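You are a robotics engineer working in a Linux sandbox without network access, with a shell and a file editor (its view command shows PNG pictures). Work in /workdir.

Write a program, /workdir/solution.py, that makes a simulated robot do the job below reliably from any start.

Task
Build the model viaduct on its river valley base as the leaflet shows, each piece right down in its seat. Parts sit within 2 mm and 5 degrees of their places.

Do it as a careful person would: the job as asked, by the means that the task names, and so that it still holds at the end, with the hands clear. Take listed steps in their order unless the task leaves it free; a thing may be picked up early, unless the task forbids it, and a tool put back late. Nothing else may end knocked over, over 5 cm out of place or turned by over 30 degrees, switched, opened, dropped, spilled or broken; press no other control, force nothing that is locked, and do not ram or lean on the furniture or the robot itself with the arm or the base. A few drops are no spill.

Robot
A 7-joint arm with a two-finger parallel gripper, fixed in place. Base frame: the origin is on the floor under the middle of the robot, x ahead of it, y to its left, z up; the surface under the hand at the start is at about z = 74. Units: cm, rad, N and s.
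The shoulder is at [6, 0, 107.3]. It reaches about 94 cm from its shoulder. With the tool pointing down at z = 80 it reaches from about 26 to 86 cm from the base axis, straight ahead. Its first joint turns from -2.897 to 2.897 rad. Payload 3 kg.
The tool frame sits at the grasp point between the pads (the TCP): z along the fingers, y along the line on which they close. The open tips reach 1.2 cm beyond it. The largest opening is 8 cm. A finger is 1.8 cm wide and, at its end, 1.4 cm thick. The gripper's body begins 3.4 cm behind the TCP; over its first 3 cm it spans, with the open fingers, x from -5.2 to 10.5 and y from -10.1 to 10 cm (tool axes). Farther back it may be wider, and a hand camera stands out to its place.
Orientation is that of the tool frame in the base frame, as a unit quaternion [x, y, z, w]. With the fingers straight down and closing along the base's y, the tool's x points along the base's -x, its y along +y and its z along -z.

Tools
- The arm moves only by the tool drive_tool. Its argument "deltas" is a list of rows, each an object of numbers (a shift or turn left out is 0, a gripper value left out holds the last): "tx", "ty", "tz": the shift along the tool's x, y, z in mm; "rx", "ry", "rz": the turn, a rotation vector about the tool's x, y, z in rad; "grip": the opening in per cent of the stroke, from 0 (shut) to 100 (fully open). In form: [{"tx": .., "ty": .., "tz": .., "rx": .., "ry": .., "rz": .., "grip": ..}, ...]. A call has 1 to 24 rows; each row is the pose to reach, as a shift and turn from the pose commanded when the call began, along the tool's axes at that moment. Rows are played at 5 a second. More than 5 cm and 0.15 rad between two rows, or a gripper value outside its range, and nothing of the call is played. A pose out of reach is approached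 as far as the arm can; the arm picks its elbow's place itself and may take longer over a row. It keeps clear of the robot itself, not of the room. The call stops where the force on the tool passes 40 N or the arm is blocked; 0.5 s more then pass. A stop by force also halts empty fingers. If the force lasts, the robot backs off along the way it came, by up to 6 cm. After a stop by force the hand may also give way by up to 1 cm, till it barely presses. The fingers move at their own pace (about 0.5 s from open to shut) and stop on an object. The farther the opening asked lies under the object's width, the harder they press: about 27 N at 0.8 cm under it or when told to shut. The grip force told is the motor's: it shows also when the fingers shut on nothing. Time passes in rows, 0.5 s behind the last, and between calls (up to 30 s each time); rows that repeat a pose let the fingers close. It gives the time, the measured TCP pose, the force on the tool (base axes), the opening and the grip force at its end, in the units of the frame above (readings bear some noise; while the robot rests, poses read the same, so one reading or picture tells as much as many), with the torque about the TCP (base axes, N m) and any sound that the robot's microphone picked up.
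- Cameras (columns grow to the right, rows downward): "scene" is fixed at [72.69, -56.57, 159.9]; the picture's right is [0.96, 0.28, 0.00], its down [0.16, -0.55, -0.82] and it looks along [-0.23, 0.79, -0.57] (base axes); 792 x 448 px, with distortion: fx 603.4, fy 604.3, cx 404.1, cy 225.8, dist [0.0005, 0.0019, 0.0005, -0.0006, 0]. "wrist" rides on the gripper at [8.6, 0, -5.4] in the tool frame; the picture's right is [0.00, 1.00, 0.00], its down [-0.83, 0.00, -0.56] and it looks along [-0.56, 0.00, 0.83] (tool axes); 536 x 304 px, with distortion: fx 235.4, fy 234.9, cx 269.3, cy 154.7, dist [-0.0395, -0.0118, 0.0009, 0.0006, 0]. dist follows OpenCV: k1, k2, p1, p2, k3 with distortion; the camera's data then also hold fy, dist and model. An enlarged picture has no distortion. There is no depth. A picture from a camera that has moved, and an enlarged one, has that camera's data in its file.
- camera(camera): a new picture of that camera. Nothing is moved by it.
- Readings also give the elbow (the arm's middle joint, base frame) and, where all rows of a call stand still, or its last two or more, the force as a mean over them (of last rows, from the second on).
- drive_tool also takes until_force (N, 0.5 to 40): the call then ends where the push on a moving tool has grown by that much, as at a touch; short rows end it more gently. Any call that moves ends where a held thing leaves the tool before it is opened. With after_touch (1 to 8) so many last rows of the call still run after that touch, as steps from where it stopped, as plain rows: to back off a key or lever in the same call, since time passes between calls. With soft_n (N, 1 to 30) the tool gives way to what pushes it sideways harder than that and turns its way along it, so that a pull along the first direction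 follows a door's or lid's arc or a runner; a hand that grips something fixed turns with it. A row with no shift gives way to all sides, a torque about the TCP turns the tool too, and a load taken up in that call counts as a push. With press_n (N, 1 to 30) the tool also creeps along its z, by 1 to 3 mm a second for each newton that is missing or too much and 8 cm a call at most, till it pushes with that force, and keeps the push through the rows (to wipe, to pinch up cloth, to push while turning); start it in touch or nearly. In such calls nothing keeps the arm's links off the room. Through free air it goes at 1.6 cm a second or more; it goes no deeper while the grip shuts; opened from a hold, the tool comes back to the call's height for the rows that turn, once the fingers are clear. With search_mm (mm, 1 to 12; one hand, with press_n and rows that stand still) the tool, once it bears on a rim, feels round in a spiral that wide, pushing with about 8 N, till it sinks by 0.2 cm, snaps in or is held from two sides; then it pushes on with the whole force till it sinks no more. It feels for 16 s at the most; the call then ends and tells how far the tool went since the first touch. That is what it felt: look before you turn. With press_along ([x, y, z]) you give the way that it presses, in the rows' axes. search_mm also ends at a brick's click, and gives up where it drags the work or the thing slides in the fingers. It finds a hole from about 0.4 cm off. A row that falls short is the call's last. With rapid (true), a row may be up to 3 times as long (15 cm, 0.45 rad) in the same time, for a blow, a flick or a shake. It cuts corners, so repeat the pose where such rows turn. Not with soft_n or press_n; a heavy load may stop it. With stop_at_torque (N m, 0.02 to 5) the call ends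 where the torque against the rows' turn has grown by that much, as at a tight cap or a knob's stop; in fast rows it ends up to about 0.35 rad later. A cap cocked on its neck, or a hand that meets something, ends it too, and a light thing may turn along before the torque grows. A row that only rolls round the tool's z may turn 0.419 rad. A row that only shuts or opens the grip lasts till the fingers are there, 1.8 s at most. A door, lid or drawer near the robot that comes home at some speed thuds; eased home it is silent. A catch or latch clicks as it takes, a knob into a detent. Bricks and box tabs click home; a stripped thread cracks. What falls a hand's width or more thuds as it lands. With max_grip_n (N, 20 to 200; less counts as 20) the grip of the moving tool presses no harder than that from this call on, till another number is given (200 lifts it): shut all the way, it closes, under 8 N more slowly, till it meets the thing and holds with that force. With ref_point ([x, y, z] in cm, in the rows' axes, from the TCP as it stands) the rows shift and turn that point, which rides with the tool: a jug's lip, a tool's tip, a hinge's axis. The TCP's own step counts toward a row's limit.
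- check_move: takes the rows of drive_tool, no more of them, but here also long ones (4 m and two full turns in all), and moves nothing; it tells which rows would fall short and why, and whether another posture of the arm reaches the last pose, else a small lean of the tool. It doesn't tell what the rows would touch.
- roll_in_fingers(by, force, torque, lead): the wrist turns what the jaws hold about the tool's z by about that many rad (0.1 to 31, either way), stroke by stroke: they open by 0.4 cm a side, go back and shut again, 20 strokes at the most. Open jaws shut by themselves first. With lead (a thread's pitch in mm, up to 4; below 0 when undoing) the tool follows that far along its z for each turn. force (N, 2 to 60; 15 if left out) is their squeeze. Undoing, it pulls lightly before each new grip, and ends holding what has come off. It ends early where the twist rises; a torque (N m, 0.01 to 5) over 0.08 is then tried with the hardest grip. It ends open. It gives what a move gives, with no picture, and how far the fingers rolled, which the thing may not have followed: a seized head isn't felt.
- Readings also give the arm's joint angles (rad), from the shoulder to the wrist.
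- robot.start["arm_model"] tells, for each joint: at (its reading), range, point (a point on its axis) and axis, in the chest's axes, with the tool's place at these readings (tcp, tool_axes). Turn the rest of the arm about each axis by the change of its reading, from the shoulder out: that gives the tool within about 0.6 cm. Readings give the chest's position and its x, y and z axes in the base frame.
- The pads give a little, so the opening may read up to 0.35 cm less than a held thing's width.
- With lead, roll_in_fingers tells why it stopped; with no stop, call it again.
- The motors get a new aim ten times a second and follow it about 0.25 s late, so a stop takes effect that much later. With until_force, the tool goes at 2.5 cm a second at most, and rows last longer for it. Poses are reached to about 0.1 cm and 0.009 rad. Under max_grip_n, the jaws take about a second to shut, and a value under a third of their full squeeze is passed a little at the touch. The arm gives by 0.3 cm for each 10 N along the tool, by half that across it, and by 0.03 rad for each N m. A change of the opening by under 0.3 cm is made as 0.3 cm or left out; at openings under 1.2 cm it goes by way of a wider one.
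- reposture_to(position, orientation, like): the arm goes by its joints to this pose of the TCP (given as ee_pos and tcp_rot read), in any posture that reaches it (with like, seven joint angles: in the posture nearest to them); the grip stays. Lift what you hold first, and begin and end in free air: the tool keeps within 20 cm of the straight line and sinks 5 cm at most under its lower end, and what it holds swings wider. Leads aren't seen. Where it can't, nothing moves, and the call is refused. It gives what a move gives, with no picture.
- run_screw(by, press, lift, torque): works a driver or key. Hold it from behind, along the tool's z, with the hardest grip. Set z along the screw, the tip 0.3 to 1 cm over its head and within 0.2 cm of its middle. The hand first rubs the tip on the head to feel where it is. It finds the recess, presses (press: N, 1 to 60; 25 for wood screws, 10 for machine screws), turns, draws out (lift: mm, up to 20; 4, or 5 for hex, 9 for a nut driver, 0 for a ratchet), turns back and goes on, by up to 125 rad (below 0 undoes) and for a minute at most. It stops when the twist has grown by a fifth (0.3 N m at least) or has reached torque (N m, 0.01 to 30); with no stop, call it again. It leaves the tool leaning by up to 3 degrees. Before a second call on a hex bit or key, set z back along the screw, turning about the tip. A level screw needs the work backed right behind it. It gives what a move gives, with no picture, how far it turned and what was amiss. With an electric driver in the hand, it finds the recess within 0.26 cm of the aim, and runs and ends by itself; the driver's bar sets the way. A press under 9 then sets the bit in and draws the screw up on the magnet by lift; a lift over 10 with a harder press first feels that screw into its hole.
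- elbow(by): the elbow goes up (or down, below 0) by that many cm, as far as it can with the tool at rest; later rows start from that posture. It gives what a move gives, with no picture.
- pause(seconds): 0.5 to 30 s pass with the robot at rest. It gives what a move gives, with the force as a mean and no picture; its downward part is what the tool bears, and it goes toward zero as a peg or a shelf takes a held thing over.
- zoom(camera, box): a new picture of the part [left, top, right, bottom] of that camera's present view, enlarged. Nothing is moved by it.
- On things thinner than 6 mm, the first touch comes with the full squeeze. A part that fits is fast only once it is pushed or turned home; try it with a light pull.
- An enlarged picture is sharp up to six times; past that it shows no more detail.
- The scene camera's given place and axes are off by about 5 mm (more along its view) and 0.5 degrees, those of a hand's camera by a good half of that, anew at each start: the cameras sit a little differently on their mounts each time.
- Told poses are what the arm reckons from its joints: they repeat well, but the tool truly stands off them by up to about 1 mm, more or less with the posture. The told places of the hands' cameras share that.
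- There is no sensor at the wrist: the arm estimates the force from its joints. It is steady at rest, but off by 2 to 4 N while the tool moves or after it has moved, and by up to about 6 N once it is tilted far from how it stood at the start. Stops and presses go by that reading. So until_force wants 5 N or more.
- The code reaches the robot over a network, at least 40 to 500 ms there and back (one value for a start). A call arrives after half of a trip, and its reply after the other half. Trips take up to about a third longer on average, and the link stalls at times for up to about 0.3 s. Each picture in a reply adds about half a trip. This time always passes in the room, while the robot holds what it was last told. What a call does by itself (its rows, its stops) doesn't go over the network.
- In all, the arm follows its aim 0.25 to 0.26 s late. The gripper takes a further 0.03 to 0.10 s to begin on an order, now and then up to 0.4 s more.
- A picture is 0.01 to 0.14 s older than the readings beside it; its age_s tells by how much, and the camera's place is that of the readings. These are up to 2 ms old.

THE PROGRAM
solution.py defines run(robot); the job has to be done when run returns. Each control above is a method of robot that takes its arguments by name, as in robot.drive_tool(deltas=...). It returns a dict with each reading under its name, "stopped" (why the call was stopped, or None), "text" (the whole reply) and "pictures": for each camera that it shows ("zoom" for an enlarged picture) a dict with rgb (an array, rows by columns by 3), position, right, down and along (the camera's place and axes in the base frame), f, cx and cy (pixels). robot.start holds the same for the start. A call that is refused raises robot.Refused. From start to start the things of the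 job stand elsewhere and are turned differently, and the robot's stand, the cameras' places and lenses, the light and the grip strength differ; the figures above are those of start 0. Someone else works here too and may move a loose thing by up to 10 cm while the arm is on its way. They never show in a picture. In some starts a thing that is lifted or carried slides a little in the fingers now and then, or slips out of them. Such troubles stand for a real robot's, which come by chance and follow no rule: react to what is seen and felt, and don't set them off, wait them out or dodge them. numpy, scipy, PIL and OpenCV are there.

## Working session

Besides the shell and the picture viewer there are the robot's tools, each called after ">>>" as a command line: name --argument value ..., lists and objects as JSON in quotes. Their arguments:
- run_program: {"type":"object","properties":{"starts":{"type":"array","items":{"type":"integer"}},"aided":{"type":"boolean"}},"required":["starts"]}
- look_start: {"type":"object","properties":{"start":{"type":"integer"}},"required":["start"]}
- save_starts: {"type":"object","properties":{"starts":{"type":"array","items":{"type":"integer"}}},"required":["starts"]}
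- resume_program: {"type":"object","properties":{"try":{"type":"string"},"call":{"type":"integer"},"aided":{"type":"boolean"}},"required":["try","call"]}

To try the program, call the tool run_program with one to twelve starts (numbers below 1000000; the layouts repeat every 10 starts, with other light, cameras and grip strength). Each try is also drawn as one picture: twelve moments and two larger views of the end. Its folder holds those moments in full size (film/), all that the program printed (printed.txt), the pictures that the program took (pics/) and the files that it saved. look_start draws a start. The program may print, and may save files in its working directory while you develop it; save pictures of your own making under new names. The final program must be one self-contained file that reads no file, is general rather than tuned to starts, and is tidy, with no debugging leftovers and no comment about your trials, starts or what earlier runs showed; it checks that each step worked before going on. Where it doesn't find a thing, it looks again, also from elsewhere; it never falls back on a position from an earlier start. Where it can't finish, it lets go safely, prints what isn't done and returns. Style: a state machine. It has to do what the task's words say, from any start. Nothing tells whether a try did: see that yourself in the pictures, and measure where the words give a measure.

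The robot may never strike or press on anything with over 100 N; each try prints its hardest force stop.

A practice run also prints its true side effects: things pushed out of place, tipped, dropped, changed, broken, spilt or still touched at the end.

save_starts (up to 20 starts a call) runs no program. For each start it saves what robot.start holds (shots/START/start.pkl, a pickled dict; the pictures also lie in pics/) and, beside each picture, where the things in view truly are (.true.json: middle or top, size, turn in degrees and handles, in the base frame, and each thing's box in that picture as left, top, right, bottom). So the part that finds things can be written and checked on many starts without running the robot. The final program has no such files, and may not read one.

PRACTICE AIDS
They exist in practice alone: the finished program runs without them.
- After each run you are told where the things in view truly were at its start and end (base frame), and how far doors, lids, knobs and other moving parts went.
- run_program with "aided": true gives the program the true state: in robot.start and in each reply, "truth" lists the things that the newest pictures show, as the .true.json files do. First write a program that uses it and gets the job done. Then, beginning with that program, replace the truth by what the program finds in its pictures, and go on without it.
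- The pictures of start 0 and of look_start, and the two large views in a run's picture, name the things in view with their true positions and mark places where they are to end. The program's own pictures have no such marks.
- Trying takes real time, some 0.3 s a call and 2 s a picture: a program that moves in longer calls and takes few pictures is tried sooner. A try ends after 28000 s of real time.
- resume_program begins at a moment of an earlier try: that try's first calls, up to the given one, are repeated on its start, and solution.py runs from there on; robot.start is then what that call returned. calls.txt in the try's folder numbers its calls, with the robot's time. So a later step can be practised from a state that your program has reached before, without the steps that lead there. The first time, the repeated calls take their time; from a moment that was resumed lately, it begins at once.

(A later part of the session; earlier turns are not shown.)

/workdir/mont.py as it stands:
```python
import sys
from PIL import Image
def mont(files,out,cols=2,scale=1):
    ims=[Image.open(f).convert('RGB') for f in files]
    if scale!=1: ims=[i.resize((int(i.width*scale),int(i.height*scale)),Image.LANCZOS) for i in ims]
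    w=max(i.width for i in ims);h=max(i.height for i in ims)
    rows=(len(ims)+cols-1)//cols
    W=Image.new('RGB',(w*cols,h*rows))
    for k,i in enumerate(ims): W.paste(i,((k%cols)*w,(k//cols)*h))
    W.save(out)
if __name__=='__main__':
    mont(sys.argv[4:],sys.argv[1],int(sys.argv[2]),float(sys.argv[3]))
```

```bash
cd /workdir; cat dev/builder.py; cat dev/trailer.py dev/devhook.py; cat dev/cfg.json
```

```text
# ---------------------------------------------------------------- the state machine

# Where the hand camera looks from, in the base's frame: the point looked at, camera yaw and lean in degrees.
STATIONS = [(-28, -6, 290, 0), (-14, -6, 345, 12), (0, -10, 270, -15), (14, -6, 195, 0),
            (34, -8, 230, 12), (34, -8, 310, 0)]
LYING = np.array([0.3, 0.3, 0.06, 0.003, 0.003, 0.03])
STANDING = np.array([0.12, 0.12, 0.08, 0.003, 0.003, 0.005])
IN_HAND = np.array([0.2, 0.08, 0.2, 0.012, 0.04, 0.012])
SEATED = np.array([0.15, 0.15, 0.2, 0.02, 0.02, 0.02])
PUSH = 14.0


class Builder:
    """Each state is a method that does one thing, checks it and returns the state that follows."""

    def __init__(self, robot):
        self.arm = Arm(robot)
        self.cameras = Cameras(robot, self.arm)
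        self.bench = Bench(self.arm)
        self.job, self.carrying = None, False
        self.setbacks = Counter()

    def run(self):
        state = self.find_base
        while state:
            state = state()

    # ---- helpers

    def setback(self, reason, limit, state):
        """Goes on with a state, unless the same thing has gone wrong too often for the present step."""
        key = reason, len(self.bench.built)
        self.setbacks[key] += 1
        if self.setbacks[key] <= limit:
            return state
        print(f"Giving up: {reason}.")
        return self.give_up

    def outline(self, tool):
        """Points on the hand and on what it carries, with the tool at a pose."""
        points = [PALM_SKIN, finger_skin(self.arm.gap)]
        if self.carrying:
            points.append(apply(self.job.held, self.job.part.kind.skin))
        return apply(tool, np.vstack(points))

    def obstacles(self):
        return self.bench.others(self.job.part if self.carrying else None)

    def above(self, tool, margin):
        return raised(tool, max(0.0, self.bench.headroom(self.outline(tool), self.obstacles(), margin)))

    def travel(self, goal, opening=None):
        """Up, across over everything that stands in between, and down to a pose."""
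        arm = self.arm
        height = max(self.above(place, 2.5)[2, 3] for place in [arm.aim] + arm.path(arm.aim, goal, 4.0))
        start, end = (arm.within_reach(raised(place, height - place[2, 3])) for place in (arm.aim, goal))
        return arm.follow(arm.path(arm.aim, start, 3.0) + arm.path(start, end, 4.5) + arm.path(end, goal, 3.0), opening)

    def target(self):
        job = self.job
        return job.goal if job.step is None else self.bench.base.pose @ job.goal

    def hover(self, height, aside=0.0):
        """The tool pose that holds the part over its goal."""
        shift = UP * height + self.bench.base.pose[:3, 0] * aside
        return pose(shift) @ self.target() @ inverse(self.job.held)

    def refit(self, views, group, frame, sigma, widen=(1, 4)):
        """Locates things near their known poses, with more leeway if need be. They stay as they were on failure."""
        before = [body.pose for body in group]
        for factor in widen:
            if locate(views, group, self.bench.things, frame, sigma * factor) > 0.27:
                return True
            for body, place in zip(group, before):
                body.pose = place
        return False

    def refit_model(self, views, frame):
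        self.bench.lay_flat(self.bench.base.pose)
        return self.refit(views, self.bench.model, frame, STANDING)

    def calibrate(self, views):
        correction, rise = calibrate(views, self.bench.things, self.cameras.correction["wrist"])
        self.cameras.correction["wrist"] = self.cameras.correction["wrist"] @ correction
        self.bench.level += rise

    def pictures_of(self, points):
        return [self.cameras.look("wrist"), self.cameras.look("wrist", points)]

    # ---- taking stock

    def find_base(self):
        arm, bench = self.arm, self.bench
        spots = spots_in(flat_pose(*arm.shoulder[:2], bench.level), 176, 176, 1.5)
        spots = spots[np.abs(np.linalg.norm(spots[:, :2] - arm.shoulder[:2], axis=1) - 60) < 28]
        for camera in ("scene", "wrist"):
            for bench.base in search([self.cameras.look(camera)], BASE, [], spots, "table"):
                return self.survey
        return self.setback("the base is not to be seen", 6, self.find_base)

    def survey(self):
        arm, bench = self.arm, self.bench
        arm.move(raised(arm.tool, max(0.0, bench.level + 24 - arm.tool[2, 3])), opening=STROKE)
        tools = [self.cameras.aimed(apply(bench.base.pose, (x, y, 0)), yaw_of(bench.base.pose) + np.radians(yaw),
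                                    np.radians(lean), 24) for x, y, yaw, lean in STATIONS]
        if np.linalg.norm((tools[-1] - arm.tool)[:3, 3]) < np.linalg.norm((tools[0] - arm.tool)[:3, 3]):
            tools.reverse()
        views = []
        for tool in tools:
            arm.move(tool, 4.5)
            views.append(self.cameras.look("wrist"))
        if not self.refit(views, bench.model, bench.base.pose, LYING * (2, 2, 1, 0, 0, 0.6), (1,)):
            return self.setback("the base is not to be seen", 6, self.find_base)
        self.calibrate(views)
        around = spots_in(bench.base.pose @ flat_pose(0, -8, 0), 110, 50, 1.5)
        for tray_kind, kinds in TRAYS.items():
            best = []
            for tray in search(views, tray_kind, bench.things, around, "table", 3, least=0.15):
                best = max(best, self.search_tray(views, tray), key=len)
                if len(best) > sum(map(bench.missing, kinds)):
                    break
            if len(best) > 1:
                bench.trays.append(best[0])
                bench.loose += best[1:]
        self.calibrate(views)
        return self.select

    def search_tray(self, views, tray):
        """The tray, followed by the pieces that stand square on it."""
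        found = [tray]
        for kind in TRAYS[tray.kind]:
            if kind is PARAPET:
                spots = apply(tray.pose, [(x, y, TRAY + HOLDER) for x, y in HOLDERS])
            else:
                spots = spots_in(raised(tray.pose, TRAY), *tray.shape.high[:2] * 2, kind.grain)
            yaws = yaw_of(tray.pose) + np.arange(2 if kind.reversible else 4) * np.pi / 2
            found += search(views, kind, self.bench.things + found, spots, "wood", self.bench.missing(kind), yaws)
        return found

    # ---- one piece

    def select(self):
        bench = self.bench
        step = min(set(range(len(LEAFLET))) - set(bench.built), default=None)
        if step is None:
            return self.finish
        parts = [part for part in bench.loose if part.kind is LEAFLET[step][0]]
        stopovers = (bench.to_stopover(part) for part in bench.shut_in(step))
        self.job = (next(filter(None, stopovers), None) or bench.to_seat(parts, step)
                    or next(filter(None, map(bench.to_stopover, parts)), None))
        if not self.job:
            return self.setback(f"no {LEAFLET[step][0].name} can be taken", 0, self.select)
        return self.approach

    def approach(self):
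        """Hovers over the part and looks whether it lies where it is thought to."""
        job = self.job
        for _ in range(2):
            aim = job.part.pose @ job.grip.tool
            self.travel(self.above(aim, 1.8), job.taking)
            views = [self.cameras.look("wrist", job.part.corners, 2.0)]
            if not self.refit(views, [job.part], flat_pose(*job.part.middle), LYING):
                return self.setback(f"the {job.part.kind.name} is not where it was", 0, self.select)
            if offset(job.part.pose @ job.grip.tool, aim) < 0.6:
                return self.grasp
        return self.setback("the part keeps moving", 4, self.select)

    def grasp(self):
        arm, job = self.arm, self.job
        aim = job.part.pose @ job.grip.tool
        over = raised(aim, arm.aim[2, 3] - aim[2, 3] - 0.5)
        if arm.follow(arm.path(arm.aim, over, 0.5) + arm.path(over, aim, 0.65), until_force=8):
            arm.set_opening(0)
            if arm.holds(job.grip.width):
                job.held = inverse(arm.tool) @ job.part.pose
                self.carrying = True
                return self.carry
            arm.set_opening(job.taking)
        arm.move(self.above(arm.aim, 1.8), 1.5)
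        return self.setback(f"the {job.part.kind.name} could not be gripped", 3, self.approach)

    def carry(self):
        arm = self.arm
        lifted = arm.slide(UP * 1.5, 0.7) and self.travel(self.above(self.hover(0), 1.0))
        if not arm.holds(self.job.grip.width):
            return self.setback("the part slipped out", 0, self.select)
        return self.align

    def measure(self):
        """Finds the held part and the model in the same pictures, so that the camera's errors cancel."""
        arm, job = self.arm, self.job
        job.part.pose = arm.tool @ job.held
        views = self.pictures_of(np.vstack([job.part.corners, apply(self.target(), job.part.shape.hull)]))
        job.part.pose = arm.tool @ job.held
        if not self.refit(views, [job.part], arm.tool, IN_HAND):
            return False
        job.held = inverse(arm.tool) @ job.part.pose
        return job.step is None or self.refit_model(views, self.target())

    def settle(self, height, aside, tolerance):
        """Corrects the hand till the part hangs true over its goal."""
        arm, job = self.arm, self.job
        for _ in range(6):
            if not self.measure():
                return False
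            aim = self.hover(height, aside)
            askew = pose(job.part.pose[:3, 3], self.target()[:3, :3])
            error = offset(aim @ job.held, job.part.pose, job.part.shape.hull, 2)
            if error < 0.3 and offset(askew, job.part.pose, job.part.kind.foot) < tolerance:
                return True
            if not arm.move(aim, 0.5, until_force=8):
                return False
        return False

    def lower(self, height, aside, step, force):
        """Sets the part's foot over its goal, then goes straight down to a height."""
        arm = self.arm
        foot = (arm.tool @ self.job.held)[:3, 3] + (arm.aim - arm.tool)[:3, 3]
        shift = (self.hover(height, aside) @ self.job.held)[:3, 3] - foot
        over = pose(shift * (1, 1, 0) - UP * 0.15) @ arm.aim
        return arm.follow([over] + arm.path(over, pose(shift) @ arm.aim, step), until_force=force)

    def align(self):
        """Brings the part down beside its neighbours to just over its seat."""
        arm, bench, job = self.arm, self.bench, self.job
        kind = job.part.kind
        low = kind.entry + 0.6
        column = np.vstack([apply(raised(self.target(), low + rise), kind.skin) for rise in (0.3, 2, 4)])
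        rooms = {aside: bench.room(column + bench.base.pose[:3, 0] * aside, bench.model) for aside in (0, 0.2, -0.2)}
        aside = 0 if rooms[0] > 0.25 else max(rooms, key=rooms.get)
        high = (arm.tool @ job.held)[2, 3] - self.target()[2, 3]
        if not (self.settle(high, aside, 0.07) and self.lower(low, aside, 0.45, 8) and self.settle(low, 0, 0.07)):
            arm.move(self.above(arm.aim, 1.0), 1.0)
            return self.setback(f"the {kind.name} cannot be brought to its seat", 3, self.align)
        return self.insert

    def insert(self):
        arm, job = self.arm, self.job
        self.lower(-0.8, 0, 0.2, PUSH if job.step is not None else 6)
        proud = (arm.tool @ job.held)[2, 3] - self.target()[2, 3]
        if proud < 0.2:
            return self.release
        arm.slide(UP * (job.part.kind.entry + 0.6 - proud), 0.5)
        return self.setback(f"the {job.part.kind.name} does not go into its seat", 3, self.align)

    def release(self):
        arm, job = self.arm, self.job
        job.part.pose = self.target()
        arm.set_opening(job.leaving)
        self.carrying = False
        arm.move(self.above(arm.aim, 1.8), 1.5)
        return self.verify

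    def verify(self):
        bench, job = self.bench, self.job
        if job.step is None:
            return self.select
        views = self.pictures_of(job.part.corners)
        if self.refit_model(views, self.target()):
            job.part.pose = self.target()
            if self.refit(views, [job.part], self.target(), SEATED):
                if offset(job.part.pose, self.target(), job.part.shape.hull) < 0.25:
                    bench.loose.remove(job.part)
                    bench.built[job.step] = job.part
                    bench.lay_flat(bench.base.pose)
                    return self.select
        return self.setback(f"the {job.part.kind.name} is not seated", 0, self.select)

    # ---- ending

    def finish(self):
        self.arm.move(self.arm.within_reach(raised(self.arm.tool, 8)))
        print("The viaduct is built.")

    def give_up(self):
        undone = Counter(kind.name for step, (kind, _) in enumerate(LEAFLET) if step not in self.bench.built)
        print("Not done:", ", ".join(f"{count} x {name}" for name, count in undone.items()))


def run(robot):
    Builder(robot).run()


# ================= DEV TRAILER (never part of the final file) =================
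import sys as _sys
_sys.path.insert(0, '/workdir/dev')
import devhook as _devhook
run = _devhook.wrap(globals())
"""dev-only logging: log.txt, overlays in dbg/, pickled views, state snapshots for resume"""
import os, time, json, pickle, types, traceback, io, zlib
import numpy as np, cv2
import tools
class Stop(Exception): pass
def f(a,n=2): return '['+' '.join('%.*f'%(n,x) for x in np.ravel(a))+']'
def wrap(G):
    L=types.SimpleNamespace(**G)
    def run(robot):
        cfg=json.load(open('/workdir/dev/cfg.json'))
        os.makedirs('dbg',exist_ok=True); os.makedirs('snap',exist_ok=True)
        fh=open('log.txt','w'); t0=time.time(); S=types.SimpleNamespace(calls=0,n=0,clock=0,state='',depth=0,notes=[])
        def log(*a): print(*a,file=fh,flush=True)
        statics={}
        for k in [v for v in G.values() if isinstance(v,L.Kind)]+list(L.TRAYS):
            statics['k'+k.name]=k; statics['s'+k.name]=k.shape
            for i,g in enumerate(k.grips): statics['g%s%d'%(k.name,i)]=g
        statics['finger']=L.FINGER; statics['palm']=L.PALM
        for k,v in G.items():
            if isinstance(v,type) and v.__module__==L.Kind.__module__: statics['c'+k]=v
        class Proxy:
            Refused=robot.Refused; start=robot.start
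            def __getattr__(s,name):
                fn=getattr(robot,name)
                def call(**kw):
                    S.calls+=1; r=fn(**kw); S.clock=r.get('clock',S.clock)
                    if name!='zoom' and 'ee_pos' in r:
                        opt={k:v for k,v in kw.items() if k!='deltas'}
                        T=L.pose(r['ee_pos'],L.Rotation.from_quat(r['tcp_rot']).as_matrix())
                        log('   #%d %s n=%d %s -> %s yaw%.1f lean%.1f F%s gap%.2f/%.0f'%(S.calls,name[:5],len(kw.get('deltas',())),opt or '',f(r['ee_pos']),np.degrees(L.yaw_of(T)),np.degrees(np.arccos(min(1,-T[2,2]))),f(r['contact_force'],1),r['finger_gap'],r['gripper_force']),'J'+f(r['joint angles'],1) if cfg.get('joints') else '',('STOP '+str(r['stopped'])) if r['stopped'] else '', ('SOUND '+str(r['sound'])) if r.get('sound') else '')
                        if r['stopped'] or cfg.get('text'): log('      TEXT',r['text'][:260].replace('\n',' | '))
                    return r
                return call
        proxy=Proxy(); statics['robot']=proxy
        ids={id(v):k for k,v in statics.items()}
        class P(pickle.Pickler):
            def persistent_id(s,o): return ids.get(id(o))
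        class U(pickle.Unpickler):
            def persistent_load(s,k): return statics[k]
        def dump(o,path):
            b=io.BytesIO(); P(b).dump(o); open(path,'wb').write(zlib.compress(b.getvalue(),1))
        def slim(v): return dict(rgb=v.rgb.astype(np.uint8),f=v.f,centre=v.centre,pose=v.pose,screens=[('finger' if b.shape is L.FINGER else 'palm',b.pose) for b in v.screens])
        loc0,search0,cal0=G['locate'],G['search'],G['calibrate']
        def locate(views,group,scene,frame,sigma,*a,**k):
            if S.depth: return loc0(views,group,scene,frame,sigma,*a,**k)
            before=group[0].pose.copy(); t=time.time()
            rec=dict(views=[slim(v) for v in views],scene=[(b.kind.name,b.pose.copy(),b in group) for b in list(scene)+[g for g in group if g not in scene]],frame=frame,sigma=sigma) if cfg.get('record') else None
            q=loc0(views,group,scene,frame,sigma,*a,**k); S.n+=1
            tw=L.pose_twist(L.inverse(frame)@group[0].pose@L.inverse(before)@frame)
            name=group[0].kind.name
            log('   L%03d %s q=%.2f d=%s r=%s (%.1fs)'%(S.n,name,q,f(tw[:3]),f(np.degrees(tw[3:]),1),time.time()-t))
            if rec: rec['q']=q; open('dbg/%03d.pkl'%S.n,'wb').write(zlib.compress(pickle.dumps(rec),1))
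            if cfg.get('overlay') or q<0.6:
                sc=[b for b in scene if b not in group]+list(group)
                tools.grid([tools.overlay(L,v,sc,1,group,'L%d %s %s %.2f'%(S.n,S.state,name,q)) for v in views],min(2,len(views)),'dbg/%03d.jpg'%S.n)
            return q
        def search(views,kind,scene,spots,*a,**k):
            S.depth+=1; t=time.time()
            try: r=search0(views,kind,scene,spots,*a,**k)
            finally: S.depth-=1
            log('   search %s spots=%d views=%d (%.1fs):'%(kind.name,len(spots),len(views),time.time()-t),' '.join(f(p.pose[:3,3])+'%.1f'%np.degrees(L.yaw_of(p.pose))+('' if p.pose[2,2]>.99 else 'TILT%.0f'%np.degrees(np.arccos(np.clip(p.pose[2,2],-1,1)))) for p in r))
            return r
        def calibrate(views,bodies,known):
            t=time.time(); S.n+=1
            if cfg.get('record'): open('dbg/%03d_cal.pkl'%S.n,'wb').write(zlib.compress(pickle.dumps(dict(views=[slim(v) for v in views],scene=[(b.kind.name,b.pose.copy(),True) for b in bodies],known=known)),1))
            c,rise=cal0(views,bodies,known); tw=L.pose_twist(known@c)
            log('   calibrate %s %s rise %.3f (%.1fs)'%(f(tw[:3],3),f(tw[3:],4),rise,time.time()-t))
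            if cfg.get('overlay'): tools.grid([tools.overlay(L,v,bodies,1) for v in views],3,'dbg/%03d_cal.jpg'%S.n)
            return c,rise
        G.update(locate=locate,search=search,calibrate=calibrate)
        B=L.Builder; sb0=B.setback
        def setback(self,reason,*a,**k):
            log('!! SETBACK',reason); S.notes.append('%d:%s'%(len(self.bench.built),reason)); return sb0(self,reason,*a,**k)
        B.setback=setback
        try:
            if cfg.get('resume'):
                b=B.__new__(B); d,name=U(io.BytesIO(zlib.decompress(open(cfg['resume'],'rb').read()))).load(); b.__dict__.update(d)
                state=getattr(b,cfg.get('resume_state') or name); S.calls=int(os.path.basename(cfg['resume']).split('_')[0])
            else:
                b=B(proxy); state=b.first_state() if hasattr(b,'first_state') else b.find_base
                for fr in b.cameras.frames.values(): fr.rgb=None
            while state:
                S.state=state.__name__; j=b.job
                log('%s  [built %d, clock %.0f, real %.0f, call %d]'%(S.state.upper(),len(b.bench.built),S.clock,time.time()-t0,S.calls),
                    '%s step %s at %s lean %.0f open %s'%(j.part.kind.name,j.step,f(j.part.pose[:3,3]),np.degrees(np.arccos(-j.grip.tool[2,2])),f([j.taking,j.leaving],1)) if j and S.state=='approach' else '')
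                if S.state in cfg.get('snap',['select','align']): dump((b.__dict__,S.state),'snap/%04d_%s.pkl'%(S.calls,S.state))
                if S.state=='select' and len(b.bench.built)>=cfg.get('stop_built',99): break
                if len(S.notes)>cfg.get('max_setbacks',99): break
                if 'hook' in cfg:
                    import importlib; state=importlib.import_module(cfg['hook']).before(L,b,state,S,log,cfg) or state
                state=b.advance(state) if hasattr(b,'advance') else state()
            print('built %d calls %d clock %.0f real %.0f'%(len(b.bench.built),S.calls,S.clock,time.time()-t0),'; '.join(S.notes)[:600])
        except Exception:
            log(traceback.format_exc()); print(traceback.format_exc()[-900:])
        finally:
            G.update(locate=loc0,search=search0,calibrate=cal0); B.setback=sb0; fh.close()
    return run
{"overlay":1,"record":1,"joints":1}
```

```bash
cd /workdir; cat dev/tools.py; cat /tmp/t5.py /tmp/t6.py; cat dev/lg.py; ls runs/011_start3 runs/011_start3/dbg | head -120
```

```text
"""dev-only drawing helpers; takes the module namespace of the built program"""
import numpy as np, cv2, pickle, os, time, types
def load(parts=('core','sight','kit','arm','bench','builder')):
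    m=types.ModuleType('lib')
    src=''.join(open('/workdir/dev/%s.py'%p).read() for p in parts)
    open('/tmp/lib_built.py','w').write(src)
    exec(compile(src,'/tmp/lib_built.py','exec'),m.__dict__)
    return m
def overlay(L,view,bodies,scale=2,group=None,text=None):
    R=L.Rendering(view,bodies)
    im=cv2.resize(view.rgb.astype(np.uint8),None,fx=scale,fy=scale,interpolation=cv2.INTER_CUBIC)
    group=[b for b in (group if group is not None else bodies) if b in R.first]
    if group:
        E=L.Edges(R,group)
        if len(E.points):
            s,w=L.nearest_steps(E.read(4),np.zeros(len(E.points)),1.6)
            for p,n,ww,tr in zip(view.project(E.points),E.normal,w/E.trust,E.trust):
                t=np.array([-n[1],n[0]])*3.5; f=lambda q:tuple(np.round(((q+.5)*scale-.5)*16).astype(int).tolist())
                cv2.line(im,f(p-t),f(p+t),((0,255,255) if tr==1 else (0,255,0)) if ww>.3 else ((255,0,0) if tr==1 else (255,0,255)),1,cv2.LINE_AA,4)
    if text: cv2.putText(im,text,(4,14),cv2.FONT_HERSHEY_SIMPLEX,.45,(0,0,0),3,cv2.LINE_AA); cv2.putText(im,text,(4,14),cv2.FONT_HERSHEY_SIMPLEX,.45,(255,255,0),1,cv2.LINE_AA)
    return im
def grid(ims,cols,out):
    h=max(i.shape[0] for i in ims);w=max(i.shape[1] for i in ims)
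    W=np.zeros((h*((len(ims)+cols-1)//cols),w*cols,3),np.uint8)
    for k,i in enumerate(ims): W[k//cols*h:k//cols*h+i.shape[0],k%cols*w:k%cols*w+i.shape[1]]=i
    cv2.imwrite(out,W[...,::-1])
def toview(L,p,corr=np.eye(4)):
    rgb=p['rgb']
    if p.get('dist') is not None and np.any(p['dist']):
        K=np.array([[p['f'],0,p['cx']-.5],[0,p.get('fy',p['f']),p['cy']-.5],[0,0,1]]); K2=K.copy(); K2[1,1]=p['f']
        rgb=cv2.undistort(rgb,K,np.array(p['dist'],float),None,K2)
    return L.View(rgb,p['f'],(p['cx']-.5,p['cy']-.5),L.camera_pose(p)@corr)
import zlib
def kinds(L): return {k.name:k for k in [v for v in L.__dict__.values() if isinstance(v,L.Kind)]+list(L.TRAYS)}
def unslim(L,d):
    v=L.View(d['rgb'],d['f'],d['centre'],d['pose'].copy()); v.screens=[L.Body(L.FINGER if n=='finger' else L.PALM,p) for n,p in d['screens']]; return v
def record(L,path):
    r=pickle.loads(zlib.decompress(open(path,'rb').read())); K=kinds(L)
    views=[unslim(L,v) for v in r['views']]; scene=[L.Part(K[n],p.copy()) for n,p,g in r['scene']]
    return views,scene,[b for b,e in zip(scene,r['scene']) if e[2]],r
def f(a,n=2): return '['+' '.join('%.*f'%(n,x) for x in np.ravel(a))+']'
import sys,time,pickle,json,glob; sys.path.insert(0,'/workdir/dev')
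from tools import *
L=load(); rows=[]
for ri,run in enumerate(sys.argv[1:]):
    fs=sorted(glob.glob(f'/workdir/runs/{run}/dbg/[0-9][0-9][0-9].pkl'))
    for fn in fs[1:]:
        views,scene,group,r=record(L,fn)
        if r['q']<.4 or (group[0].kind.name=='arch' and abs(views[0].pose[2,2])<.6): continue
        L.locate(views,group,scene,r['frame'],r['sigma'])
        for v in views:
            R=L.Rendering(v,scene); E=L.Edges(R,[b for b in scene if np.linalg.norm(b.middle-v.pose[:3,3])<30])
            if not len(E.points): continue
            px=v.project(E.points); Fimg=L.features(cv2.GaussianBlur(v.rgb,(0,0),1))
            side=[]
            for s in(-1,1):
                labs=np.array([R.at(px+s*g*E.normal) for g in (2,4,6,8)])
                ok=(R.materials[labs]==R.materials[labs[0]]).all(0)&(np.abs(R.normals[labs]-R.normals[labs[0]]).max((0,2))<.05)
                val=np.mean([L.sample(Fimg,E.samples+s*g*E.normal[:,None]).mean(1) for g in (3,4.5,6)],axis=0)
                side.append((labs[0],ok,val))
            ray=(E.points-v.pose[:3,3]); ray/=np.linalg.norm(ray,axis=1,keepdims=True)
            ok=side[0][1]&side[1][1]&v.inside(px,10)
            for i in np.flatnonzero(ok):
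                a,b=side[0][0][i],side[1][0][i]
                rows.append((ri,R.materials[a],R.materials[b],*R.normals[a],*R.normals[b],*ray[i],*v.pose[:3,2],*(side[1][2][i]-side[0][2][i]),*(R.features[b]-R.features[a]),*side[0][2][i],*side[1][2][i]))
np.save('/tmp/steps.npy',np.array(rows)); print(len(rows))
import sys; sys.path.insert(0,'/workdir/dev')
from tools import *
L=load(); D=np.load('/tmp/steps.npy'); M=L.MATERIALS
run,ma,mb=D[:,0].astype(int),D[:,1].astype(int),D[:,2].astype(int); na,nb,ray,ax,seen,exp=[D[:,3+3*k:6+3*k] for k in range(6)]
print('old rms',(seen-exp).std(0))
def basis(n): return np.c_[n[:,2],np.clip(-(n*ray).sum(1),0,1),np.clip(-(n*ax).sum(1),0,1)]
for sel,name in [(run>=0,'all')]+[(run==r,'run%d'%r) for r in np.unique(run)]:
    A=np.zeros((len(D),len(M))); A[np.arange(len(D)),mb]+=1; A[np.arange(len(D)),ma]-=1
    alb=L.features(L.ALBEDO); y=seen-A@alb
    X=np.c_[A,basis(nb)-basis(na)][sel]; y=y[sel]
    w=np.ones(len(X))
    for _ in range(6):
        c=np.linalg.solve(X.T*w@X+np.eye(X.shape[1])*2,X.T*w@y); res=y-X@c; w=1/(1+(np.linalg.norm(res,axis=1)/.3)**2)
    print(name,len(X),'shading nz,view,axis',f(c[-3:]),'res',f(res.std(0)),'mad',f(1.48*np.median(np.abs(res),0)))
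    if name=='all':
        for i,m in enumerate(M):
            n=((ma==i)|(mb==i)).sum()
            if n>30: print('  ',m,n,f(c[i]),np.round(np.exp(np.linalg.solve(L.FEATURE_MIX.T,alb[i]+c[i]))-14),'res',f(res[(ma==i)|(mb==i)].std(0)))
        same=ma==mb; print('  same mat: seen',f(seen[same].std(0)),'res',f(res[same].std(0)), 'sign ok',np.mean(np.sign(seen[same,0])==np.sign((X@c)[same,0])))
import sys,re
# lg.py RUN from_call to_call : compact log
run=sys.argv[1]; a=int(sys.argv[2]) if len(sys.argv)>2 else 0; b=int(sys.argv[3]) if len(sys.argv)>3 else 1e9
call=0
for l in open(f'/workdir/runs/{run}/log.txt'):
    m=re.search(r'#(\d+) |call (\d+)\]',l)
    if m: call=int(m.group(1) or m.group(2))
    if not a<=call<=b or 'TEXT' in l: continue
    l=l.rstrip().replace("{'until_force': ","uf").replace('}','').replace(' drive ',' ').replace('stopped in row','row').replace('the force on the tool','F')
    l=re.sub(r' \(\d\.\ds\)','',l); l=re.sub(r'  \[built (\d+), clock (\d+), real \d+, call \d+\]',r' b\1 t\2',l); l=re.sub('; the commanded.*','',l)
    if len(sys.argv)<5: l=re.sub(r' J\[.*?\]','',l)
    print(l[:210])
runs/011_start3:
calls.txt
dbg
film
film.png
log.txt
pics
printed.txt
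snap
solution.py

runs/011_start3/dbg:
001.jpg
001.pkl
002_cal.jpg
002_cal.pkl
003_cal.jpg
003_cal.pkl
004.jpg
004.pkl
005.jpg
005.pkl
006.jpg
006.pkl
007.jpg
007.pkl
008.jpg
008.pkl
009.jpg
009.pkl
010.jpg
010.pkl
011.jpg
011.pkl
012.jpg
012.pkl
013.jpg
013.pkl
014.jpg
014.pkl
015.jpg
015.pkl
016.jpg
016.pkl
017.jpg
017.pkl
018.jpg
018.pkl
019.jpg
019.pkl
020.jpg
020.pkl
021.jpg
021.pkl
022.jpg
022.pkl
023.jpg
023.pkl
024.jpg
024.pkl
025.jpg
025.pkl
026.jpg
026.pkl
027.jpg
027.pkl
028.jpg
028.pkl
029.jpg
029.pkl
030.jpg
030.pkl
031.jpg
031.pkl
032.jpg
032.pkl
033.jpg
033.pkl
034.jpg
034.pkl
035.jpg
035.pkl
036.jpg
036.pkl
037.jpg
037.pkl
038.jpg
038.pkl
039.jpg
039.pkl
040.jpg
040.pkl
041.jpg
041.pkl
042.jpg
042.pkl
043.jpg
043.pkl
044.jpg
044.pkl
045.jpg
045.pkl
046.jpg
046.pkl
047.jpg
047.pkl
048.jpg
048.pkl
049.jpg
049.pkl
050.jpg
050.pkl
051.jpg
051.pkl
052.jpg
052.pkl
053.jpg
053.pkl
054.jpg
054.pkl
```

View /workdir/start0/pics/000_scene.png

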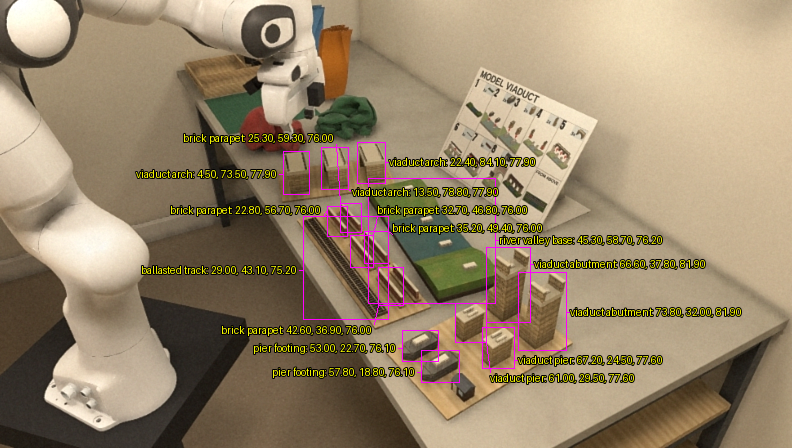

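View /workdir/runs/011_start3/film.png

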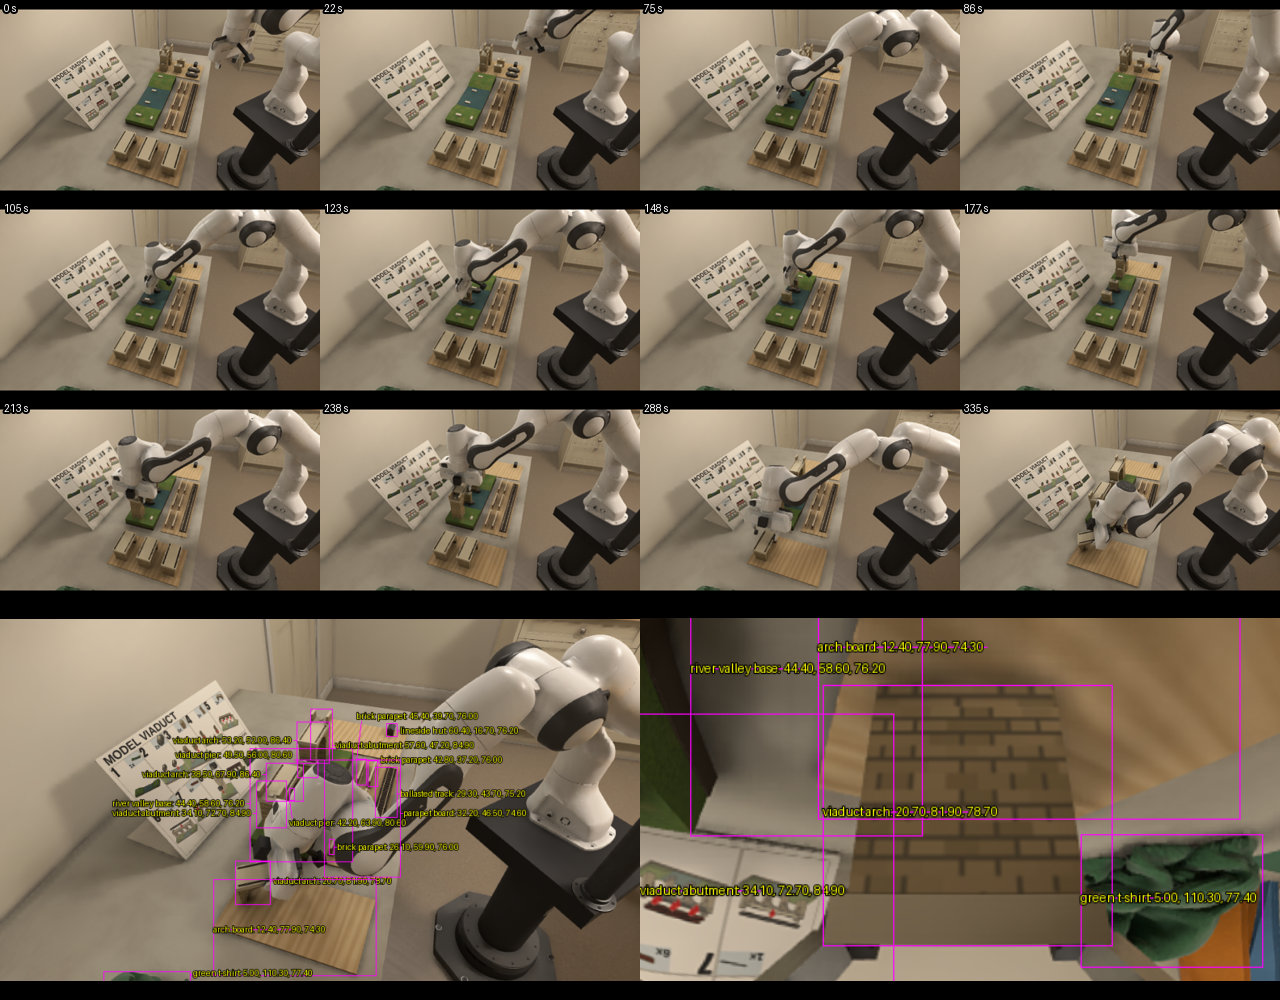

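```bash
cd /workdir; python3 dev/lg.py 011_start3 0 400 j | cut -c1-190 | awk 'NR<45 || NR>215'
```

```text
FIND_BASE b0 t0
   search base spots=9304 views=1: [44.93 57.69 74.00]-47.6
SURVEY b0 t0
   #2 n=1  -> [18.88 36.18 105.36] yaw179.9 lean0.3 F[0.0 0.0 -0.1] gap8.00/0 J[1.2 -0.5 0.0 2.6 0.0 1.0 1.2]
   #3 n=11  -> [16.33 64.28 98.05] yaw-117.6 lean0.1 F[0.1 -0.9 0.1] gap8.00/0 J[1.3 0.4 0.1 1.8 -0.0 1.0 0.4]
   #5 n=10  -> [39.82 47.06 97.95] yaw-62.3 lean12.0 F[-0.1 0.3 1.8] gap8.00/0 J[0.8 0.2 0.1 2.1 0.2 0.8 -1.3]
   #7 n=19  -> [34.62 48.27 97.94] yaw-137.8 lean15.0 F[0.2 -0.3 -0.1] gap8.00/0 J[1.0 0.3 -0.0 1.9 0.1 1.2 0.2]
   #9 n=16  -> [40.38 49.42 98.02] yaw147.4 lean0.1 F[0.2 -0.6 2.4] gap8.00/0 J[1.1 0.3 -0.2 2.0 0.0 0.9 1.5]
   #11 n=7  -> [42.89 26.39 98.03] yaw-177.3 lean12.1 F[-0.2 -1.3 0.8] gap8.00/0 J[1.0 -0.2 -0.3 2.6 -0.3 0.6 0.9]
   #13 n=17  -> [60.52 15.95 97.95] yaw-97.7 lean0.2 F[1.5 -1.4 0.5] gap8.00/0 J[0.9 0.2 -0.6 2.1 0.1 0.9 -1.3]
   L001 base q=0.48 d=[-1.16 0.26 0.06] r=[0.0 -0.0 0.6]
   calibrate [-0.045 0.108 0.106] [0.0028 -0.0039 -0.0071] rise -0.045
   search masonry tray spots=2516 views=6: [63.26 28.24 74.00]131.8 [11.54 78.87 74.02]132.0 [62.76 19.77 74.01]41.6
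   search pier footing spots=2967 views=6: [51.98 26.16 74.60]132.1 [56.10 21.55 74.58]131.8
   search pier spots=3744 views=6: [60.99 31.51 74.60]131.8 [66.37 25.52 74.60]131.2
   search abutment spots=2457 views=6: [68.33 38.37 74.57]-48.2 [74.52 31.45 74.59]-48.4
   search hut spots=4895 views=6: [60.38 16.72 74.60]-48.0
   search arch tray spots=2516 views=6: [62.55 29.04 74.01]131.9 [12.21 78.13 74.02]132.0 [2.33 78.63 74.02]42.0
   search arch spots=2622 views=6:
   search arch spots=2622 views=6: [19.99 85.13 74.64]132.2 [12.20 78.20 74.63]132.2 [4.64 71.02 74.64]132.1
   search track tray spots=2516 views=6 (11.1s): [32.15 46.52 74.06]-46.4 [32.13 46.55 74.04]133.6 [36.50 41.97 74.04]-46.3
   search track spots=1197 views=6: [29.23 43.83 74.68]-46.5
   search parapet spots=6 views=6: [26.02 60.01 75.31]-46.5 [33.07 47.36 75.32]-46.3 [45.34 39.67 75.31]-46.5 [23.41 57.53 75.31]-46.4 [42.74 37.17 75.31]-46.5 [35.64 49.87 75.31]-46.3
   calibrate [0.022 0.022 0.108] [0.0009 -0.0061 -0.0070] rise 0.007
SELECT b0 t26
APPROACH b0 t26 pier footing step 0 at [51.98 26.10 74.61] lean 0 open [5.0 4.4]
   #15 n=17  -> [51.99 26.15 80.56] yaw-138.1 lean0.1 F[-1.2 -0.4 1.3] gap4.99/0 J[1.0 0.5 -0.4 2.3 0.4 0.5 -0.5]
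   L004 pier footing q=0.73 d=[0.00 -0.08 0.09] r=[0.0 -0.0 -0.4]
GRASP b0 t61
   #17 n=10 uf8 -> [51.97 26.05 76.28] yaw-138.5 lean0.1 F[-0.4 -2.8 -0.5] gap4.99/0 J[0.9 0.6 -0.4 2.2 0.5 0.4 -0.6]
   #18 n=2  -> [51.96 26.04 76.28] yaw-138.5 lean0.1 F[-0.2 -2.2 -1.1] gap3.12/45 J[0.9 0.6 -0.4 2.2 0.5 0.4 -0.6]
CARRY b0 t66
   #19 n=3  -> [51.93 26.01 77.79] yaw-138.6 lean0.1 F[-0.2 -1.5 0.8] gap3.12/45 J[1.0 0.5 -0.4 2.2 0.5 0.4 -0.6]
   #20 n=18  -> [42.14 63.95 81.03] yaw-137.3 lean0.2 F[1.3 -0.9 1.4] gap3.12/45 J[1.3 0.9 -0.3 1.4 0.4 0.9 0.1]
ALIGN b0 t71
   L005 pier footing q=0.61 d=[0.01 0.12 0.00] r=[0.2 -0.2 -0.0]
   L006 base q=0.63 d=[-0.03 0.00 0.06] r=[0.1 -0.1 0.1]
   #23 n=9 uf8 -> [42.24 63.85 78.39] yaw-137.3 lean0.2 F[1.7 -1.4 0.4] gap3.12/45 J[1.3 1.0 -0.3 1.3 0.4 0.9 0.1]
   L007 pier footing q=0.56 d=[-0.01 0.00 0.01] r=[0.1 0.0 0.0]
   L008 base q=0.78 d=[-0.02 -0.01 0.01] r=[0.1 -0.1 -0.0]
INSERT b0 t74
   #26 n=15 uf14.0 -> [42.32 63.82 77.03] yaw-137.3 lean0.2 F[-0.4 -1.2 1.8] gap3.12/45 J[1.3 1.0 -0.3 1.3 0.4 0.9 0.1] STOP row 14: F changed by as much as was asked
RELEASE b0 t79
   #27 n=2  -> [42.32 63.82 77.03] yaw-137.3 lean0.2 F[-0.3 -0.7 1.3] gap4.45/0 J[1.3 1.0 -0.3 1.3 0.4 0.9 0.1]
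   #144 n=14 uf14.0 -> [53.29 51.93 89.19] yaw-47.0 lean0.7 F[-0.8 -1.4 11.6] gap5.77/45 J[0.9 0.7 -0.1 1.6 0.1 0.9 -1.6]
RELEASE b7 t277
   #145 n=2  -> [53.29 51.92 89.19] yaw-47.0 lean0.8 F[0.0 -0.9 1.5] gap7.57/0 J[0.9 0.7 -0.1 1.6 0.1 0.9 -1.6]
   #146 n=4  -> [53.25 51.83 92.30] yaw-47.0 lean0.8 F[1.4 -1.7 -0.3] gap7.57/0 J[0.9 0.6 -0.1 1.5 0.1 1.0 -1.5]
VERIFY b7 t281
   L060 base q=0.68 d=[0.07 0.04 0.07] r=[-0.0 -0.3 0.2]
   L061 arch q=0.88 d=[0.02 -0.00 0.02] r=[0.0 -0.0 0.1]
SELECT b8 t281
APPROACH b8 t281 arch step None at [20.05 84.98 74.64] lean 35 open [7.6 7.6]
   #149 n=22  -> [21.05 83.89 84.29] yaw-48.1 lean35.1 F[-1.3 -0.9 1.3] gap7.57/0 J[1.2 1.2 0.3 0.8 0.4 0.8 -1.3]
   L062 arch q=0.63 d=[0.27 -0.30 -0.05] r=[0.1 0.1 -0.2]
GRASP b8 t288
   #151 n=8 uf8 -> [21.25 83.57 81.06] yaw-48.1 lean35.1 F[0.6 -1.6 0.3] gap7.57/0 J[1.2 1.3 0.3 0.8 0.4 0.8 -1.3]
   #152 n=2  -> [21.27 83.53 81.05] yaw-47.8 lean35.3 F[1.6 -1.7 0.6] gap5.77/45 J[1.2 1.3 0.3 0.8 0.4 0.8 -1.3]
CARRY b8 t292
   #153 n=3  -> [21.34 83.55 82.56] yaw-47.7 lean35.3 F[1.2 -1.1 -0.8] gap5.77/45 J[1.2 1.2 0.2 0.9 0.4 0.8 -1.3]
   #154 n=24  -> [20.25 80.54 88.98] yaw-107.7 lean35.4 F[-2.6 1.2 0.4] gap5.77/45 J[1.7 0.9 -0.3 1.5 0.4 0.2 -0.1]
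   #155 n=3  -> [20.37 80.52 82.09] yaw-107.8 lean35.3 F[-0.2 0.4 0.0] gap5.77/45 J[1.6 1.0 -0.3 1.4 0.4 0.1 -0.1]
ALIGN b8 t300
   L063 arch q=0.31 d=[-0.16 0.02 0.04] r=[0.7 -1.7 -0.2]
   #158 n=1 uf8 -> [20.28 80.33 81.99] yaw-108.0 lean33.5 F[1.9 -1.4 0.2] gap5.77/45 J[1.6 1.0 -0.3 1.4 0.4 0.2 -0.1]
   L064 arch q=0.31 d=[0.13 0.06 -0.28] r=[0.4 -2.1 0.2]
   #161 n=1 uf8 -> [20.39 80.61 81.83] yaw-107.7 lean31.2 F[-0.8 -0.6 0.4] gap5.77/45 J[1.6 1.0 -0.3 1.3 0.4 0.3 -0.1]
   L065 arch q=0.30 d=[-0.04 -0.02 0.08] r=[-0.1 0.5 0.1]
   #164 n=1 uf8 -> [20.40 80.58 81.92] yaw-107.7 lean31.8 F[-0.3 -0.6 0.1] gap5.77/46 J[1.6 1.0 -0.3 1.4 0.4 0.2 -0.1]
   L066 arch q=0.30 d=[-0.05 -0.02 0.09] r=[0.1 0.6 -0.1]
   #167 n=1 uf8 -> [20.29 80.48 81.95] yaw-107.6 lean32.4 F[1.3 -1.5 -1.3] gap5.77/45 J[1.6 1.0 -0.3 1.4 0.4 0.2 -0.1]
   L067 arch q=0.29 d=[-0.04 -0.02 0.10] r=[0.0 0.8 0.1]
   #170 n=1 uf8 -> [20.32 80.41 82.07] yaw-107.2 lean33.4 F[0.9 -0.9 -2.4] gap5.77/45 J[1.6 1.0 -0.3 1.4 0.5 0.2 -0.1]
   L068 arch q=0.32 d=[0.11 0.04 -0.24] r=[0.1 -1.9 0.1]
   #173 n=1 uf8 -> [20.36 80.53 81.88] yaw-107.2 lean31.7 F[-0.6 -1.6 -1.8] gap5.77/45 J[1.6 1.0 -0.3 1.4 0.4 0.2 -0.1]
   #174 n=1  -> [20.36 80.53 81.90] yaw-107.2 lean31.7 F[-0.6 -1.5 -1.6] gap5.77/45 J[1.6 1.0 -0.3 1.4 0.4 0.2 -0.1]
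!! SETBACK the arch cannot be brought to its seat
ALIGN b8 t310
   L069 arch q=0.34 d=[0.06 0.00 -0.12] r=[-0.2 -1.0 -0.1]
   #177 n=1 uf8 -> [20.45 80.66 81.75] yaw-107.8 lean30.7 F[-0.1 -1.3 -0.8] gap5.77/45 J[1.6 1.0 -0.3 1.3 0.4 0.3 -0.1]
   L070 arch q=0.46 d=[0.03 0.07 -0.04] r=[0.0 -0.3 0.0]
   #180 n=2 uf8 -> [20.48 80.64 81.95] yaw-107.9 lean30.8 F[-1.0 -1.5 -0.6] gap5.77/45 J[1.6 1.0 -0.3 1.3 0.4 0.3 -0.1]
   L071 arch q=0.43 d=[-0.01 0.02 -0.00] r=[-0.2 0.0 -0.2]
INSERT b8 t314
   #183 n=14 uf6 -> [20.50 80.71 81.50] yaw-107.8 lean30.9 F[-2.8 -1.9 2.7] gap5.77/45 J[1.6 1.1 -0.3 1.3 0.4 0.3 -0.1] STOP row 7: F changed by as much as was asked
   #184 n=2  -> [20.53 80.58 81.85] yaw-107.9 lean30.6 F[-0.6 -1.2 -2.6] gap5.77/45 J[1.6 1.0 -0.3 1.3 0.4 0.3 -0.1]
!! SETBACK the arch does not go into its seat
ALIGN b8 t318
   L072 arch q=0.43 d=[-0.00 0.00 0.02] r=[-0.0 0.1 -0.1]
   #187 n=2 uf8 -> [20.52 80.62 81.99] yaw-107.9 lean30.6 F[-0.8 -1.5 -2.3] gap5.77/45 J[1.6 1.0 -0.3 1.3 0.4 0.3 -0.1]
   L073 arch q=0.44 d=[0.00 0.01 -0.01] r=[-0.1 -0.1 -0.1]
INSERT b8 t320
   #190 n=14 uf6 -> [20.55 80.66 81.54] yaw-107.9 lean30.9 F[-1.2 -0.9 1.7] gap5.77/45 J[1.6 1.1 -0.3 1.3 0.4 0.3 -0.1] STOP row 7: F changed by as much as was asked
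   #191 n=2  -> [20.53 80.63 81.86] yaw-107.9 lean30.6 F[-1.2 -2.7 -1.3] gap5.77/45 J[1.6 1.0 -0.3 1.3 0.4 0.3 -0.1]
!! SETBACK the arch does not go into its seat
ALIGN b8 t323
   L074 arch q=0.44 d=[-0.00 -0.00 0.00] r=[-0.0 -0.0 -0.0]
   #194 n=2 uf8 -> [20.54 80.67 81.88] yaw-107.9 lean30.6 F[-1.5 -2.6 -1.8] gap5.77/46 J[1.6 1.0 -0.3 1.3 0.4 0.3 -0.1]
   L075 arch q=0.43 d=[-0.01 0.00 0.02] r=[-0.0 0.2 0.0]
INSERT b8 t325
   #197 n=13 uf6 -> [20.50 80.68 81.49] yaw-107.9 lean31.1 F[-0.7 -2.1 1.6] gap5.77/45 J[1.6 1.1 -0.3 1.3 0.4 0.3 -0.1] STOP row 7: F changed by as much as was asked
   #198 n=2  -> [20.55 80.64 81.90] yaw-107.9 lean30.5 F[-0.5 -1.3 -1.6] gap5.77/45 J[1.6 1.0 -0.3 1.3 0.4 0.3 -0.1]
!! SETBACK the arch does not go into its seat
ALIGN b8 t329
   L076 arch q=0.44 d=[0.02 -0.00 -0.03] r=[-0.0 -0.3 -0.1]
   #201 n=2 uf8 -> [20.56 80.68 81.95] yaw-107.9 lean30.5 F[-0.7 -0.3 -1.7] gap5.77/45 J[1.6 1.0 -0.3 1.3 0.4 0.3 -0.1]
   L077 arch q=0.43 d=[-0.01 0.00 0.02] r=[0.0 0.2 0.1]
INSERT b8 t331
   #204 n=13 uf6 -> [20.56 80.62 81.53] yaw-107.9 lean30.7 F[-1.3 0.1 1.5] gap5.77/45 J[1.6 1.1 -0.3 1.3 0.4 0.3 -0.1] STOP row 7: F changed by as much as was asked
   #205 n=2  -> [20.58 80.59 81.93] yaw-107.9 lean30.5 F[-2.0 -0.9 -1.0] gap5.77/45 J[1.6 1.0 -0.3 1.3 0.4 0.3 -0.1]
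!! SETBACK the arch does not go into its seat
GIVE_UP b8 t335
```

```bash
cd /workdir; grep -h " L0" runs/011_start3/log.txt | awk '{printf "%s %s %s %s | ", $1,$2,$3,($4 ~ /q=/ ? $4 : "")} NR%6==0 {print ""}'; python3 mont.py /tmp/m.png 1 1 runs/011_start3/dbg/021.jpg runs/011_start3/dbg/035.jpg runs/011_start3/dbg/049.jpg runs/011_start3/dbg/063.jpg
```

```text
L001 base q=0.48  | L004 pier footing q=0.73 | L005 pier footing q=0.61 | L006 base q=0.63  | L007 pier footing q=0.56 | L008 base q=0.78  | 
L009 base q=0.72  | L010 pier footing q=0.65 | L011 pier footing q=0.72 | L012 pier footing q=0.63 | L013 base q=0.79  | L014 pier footing q=0.59 | 
L015 base q=0.78  | L016 base q=0.68  | L017 pier footing q=0.68 | L018 pier q=0.44  | L019 pier q=0.37  | L020 base q=0.75  | 
L021 pier q=0.37  | L022 base q=0.76  | L023 base q=0.76  | L024 pier q=0.62  | L025 pier q=0.46  | L026 pier q=0.33  | 
L027 base q=0.69  | L028 pier q=0.35  | L029 base q=0.69  | L030 base q=0.73  | L031 pier q=0.62  | L032 abutment q=0.56  | 
L033 abutment q=0.51  | L034 base q=0.76  | L035 abutment q=0.53  | L036 base q=0.78  | L037 base q=0.78  | L038 abutment q=0.59  | 
L039 abutment q=0.60  | L040 abutment q=0.42  | L041 base q=0.76  | L042 abutment q=0.43  | L043 base q=0.78  | L044 base q=0.73  | 
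L045 abutment q=0.45  | L046 arch q=0.65  | L047 arch q=0.71  | L048 base q=0.72  | L049 arch q=0.71  | L050 base q=0.56  | 
L051 base q=0.70  | L052 arch q=0.77  | L053 arch q=0.67  | L054 arch q=0.60  | L055 base q=0.71  | L056 arch q=0.77  | 
L057 base q=0.59  | L058 arch q=0.77  | L059 base q=0.56  | L060 base q=0.68  | L061 arch q=0.88  | L062 arch q=0.63  | 
L063 arch q=0.31  | L064 arch q=0.31  | L065 arch q=0.30  | L066 arch q=0.30  | L067 arch q=0.29  | L068 arch q=0.32  | 
L069 arch q=0.34  | L070 arch q=0.46  | L071 arch q=0.43  | L072 arch q=0.43  | L073 arch q=0.44  | L074 arch q=0.44  | 
L075 arch q=0.43  | L076 arch q=0.44  | L077 arch q=0.43  | 
```

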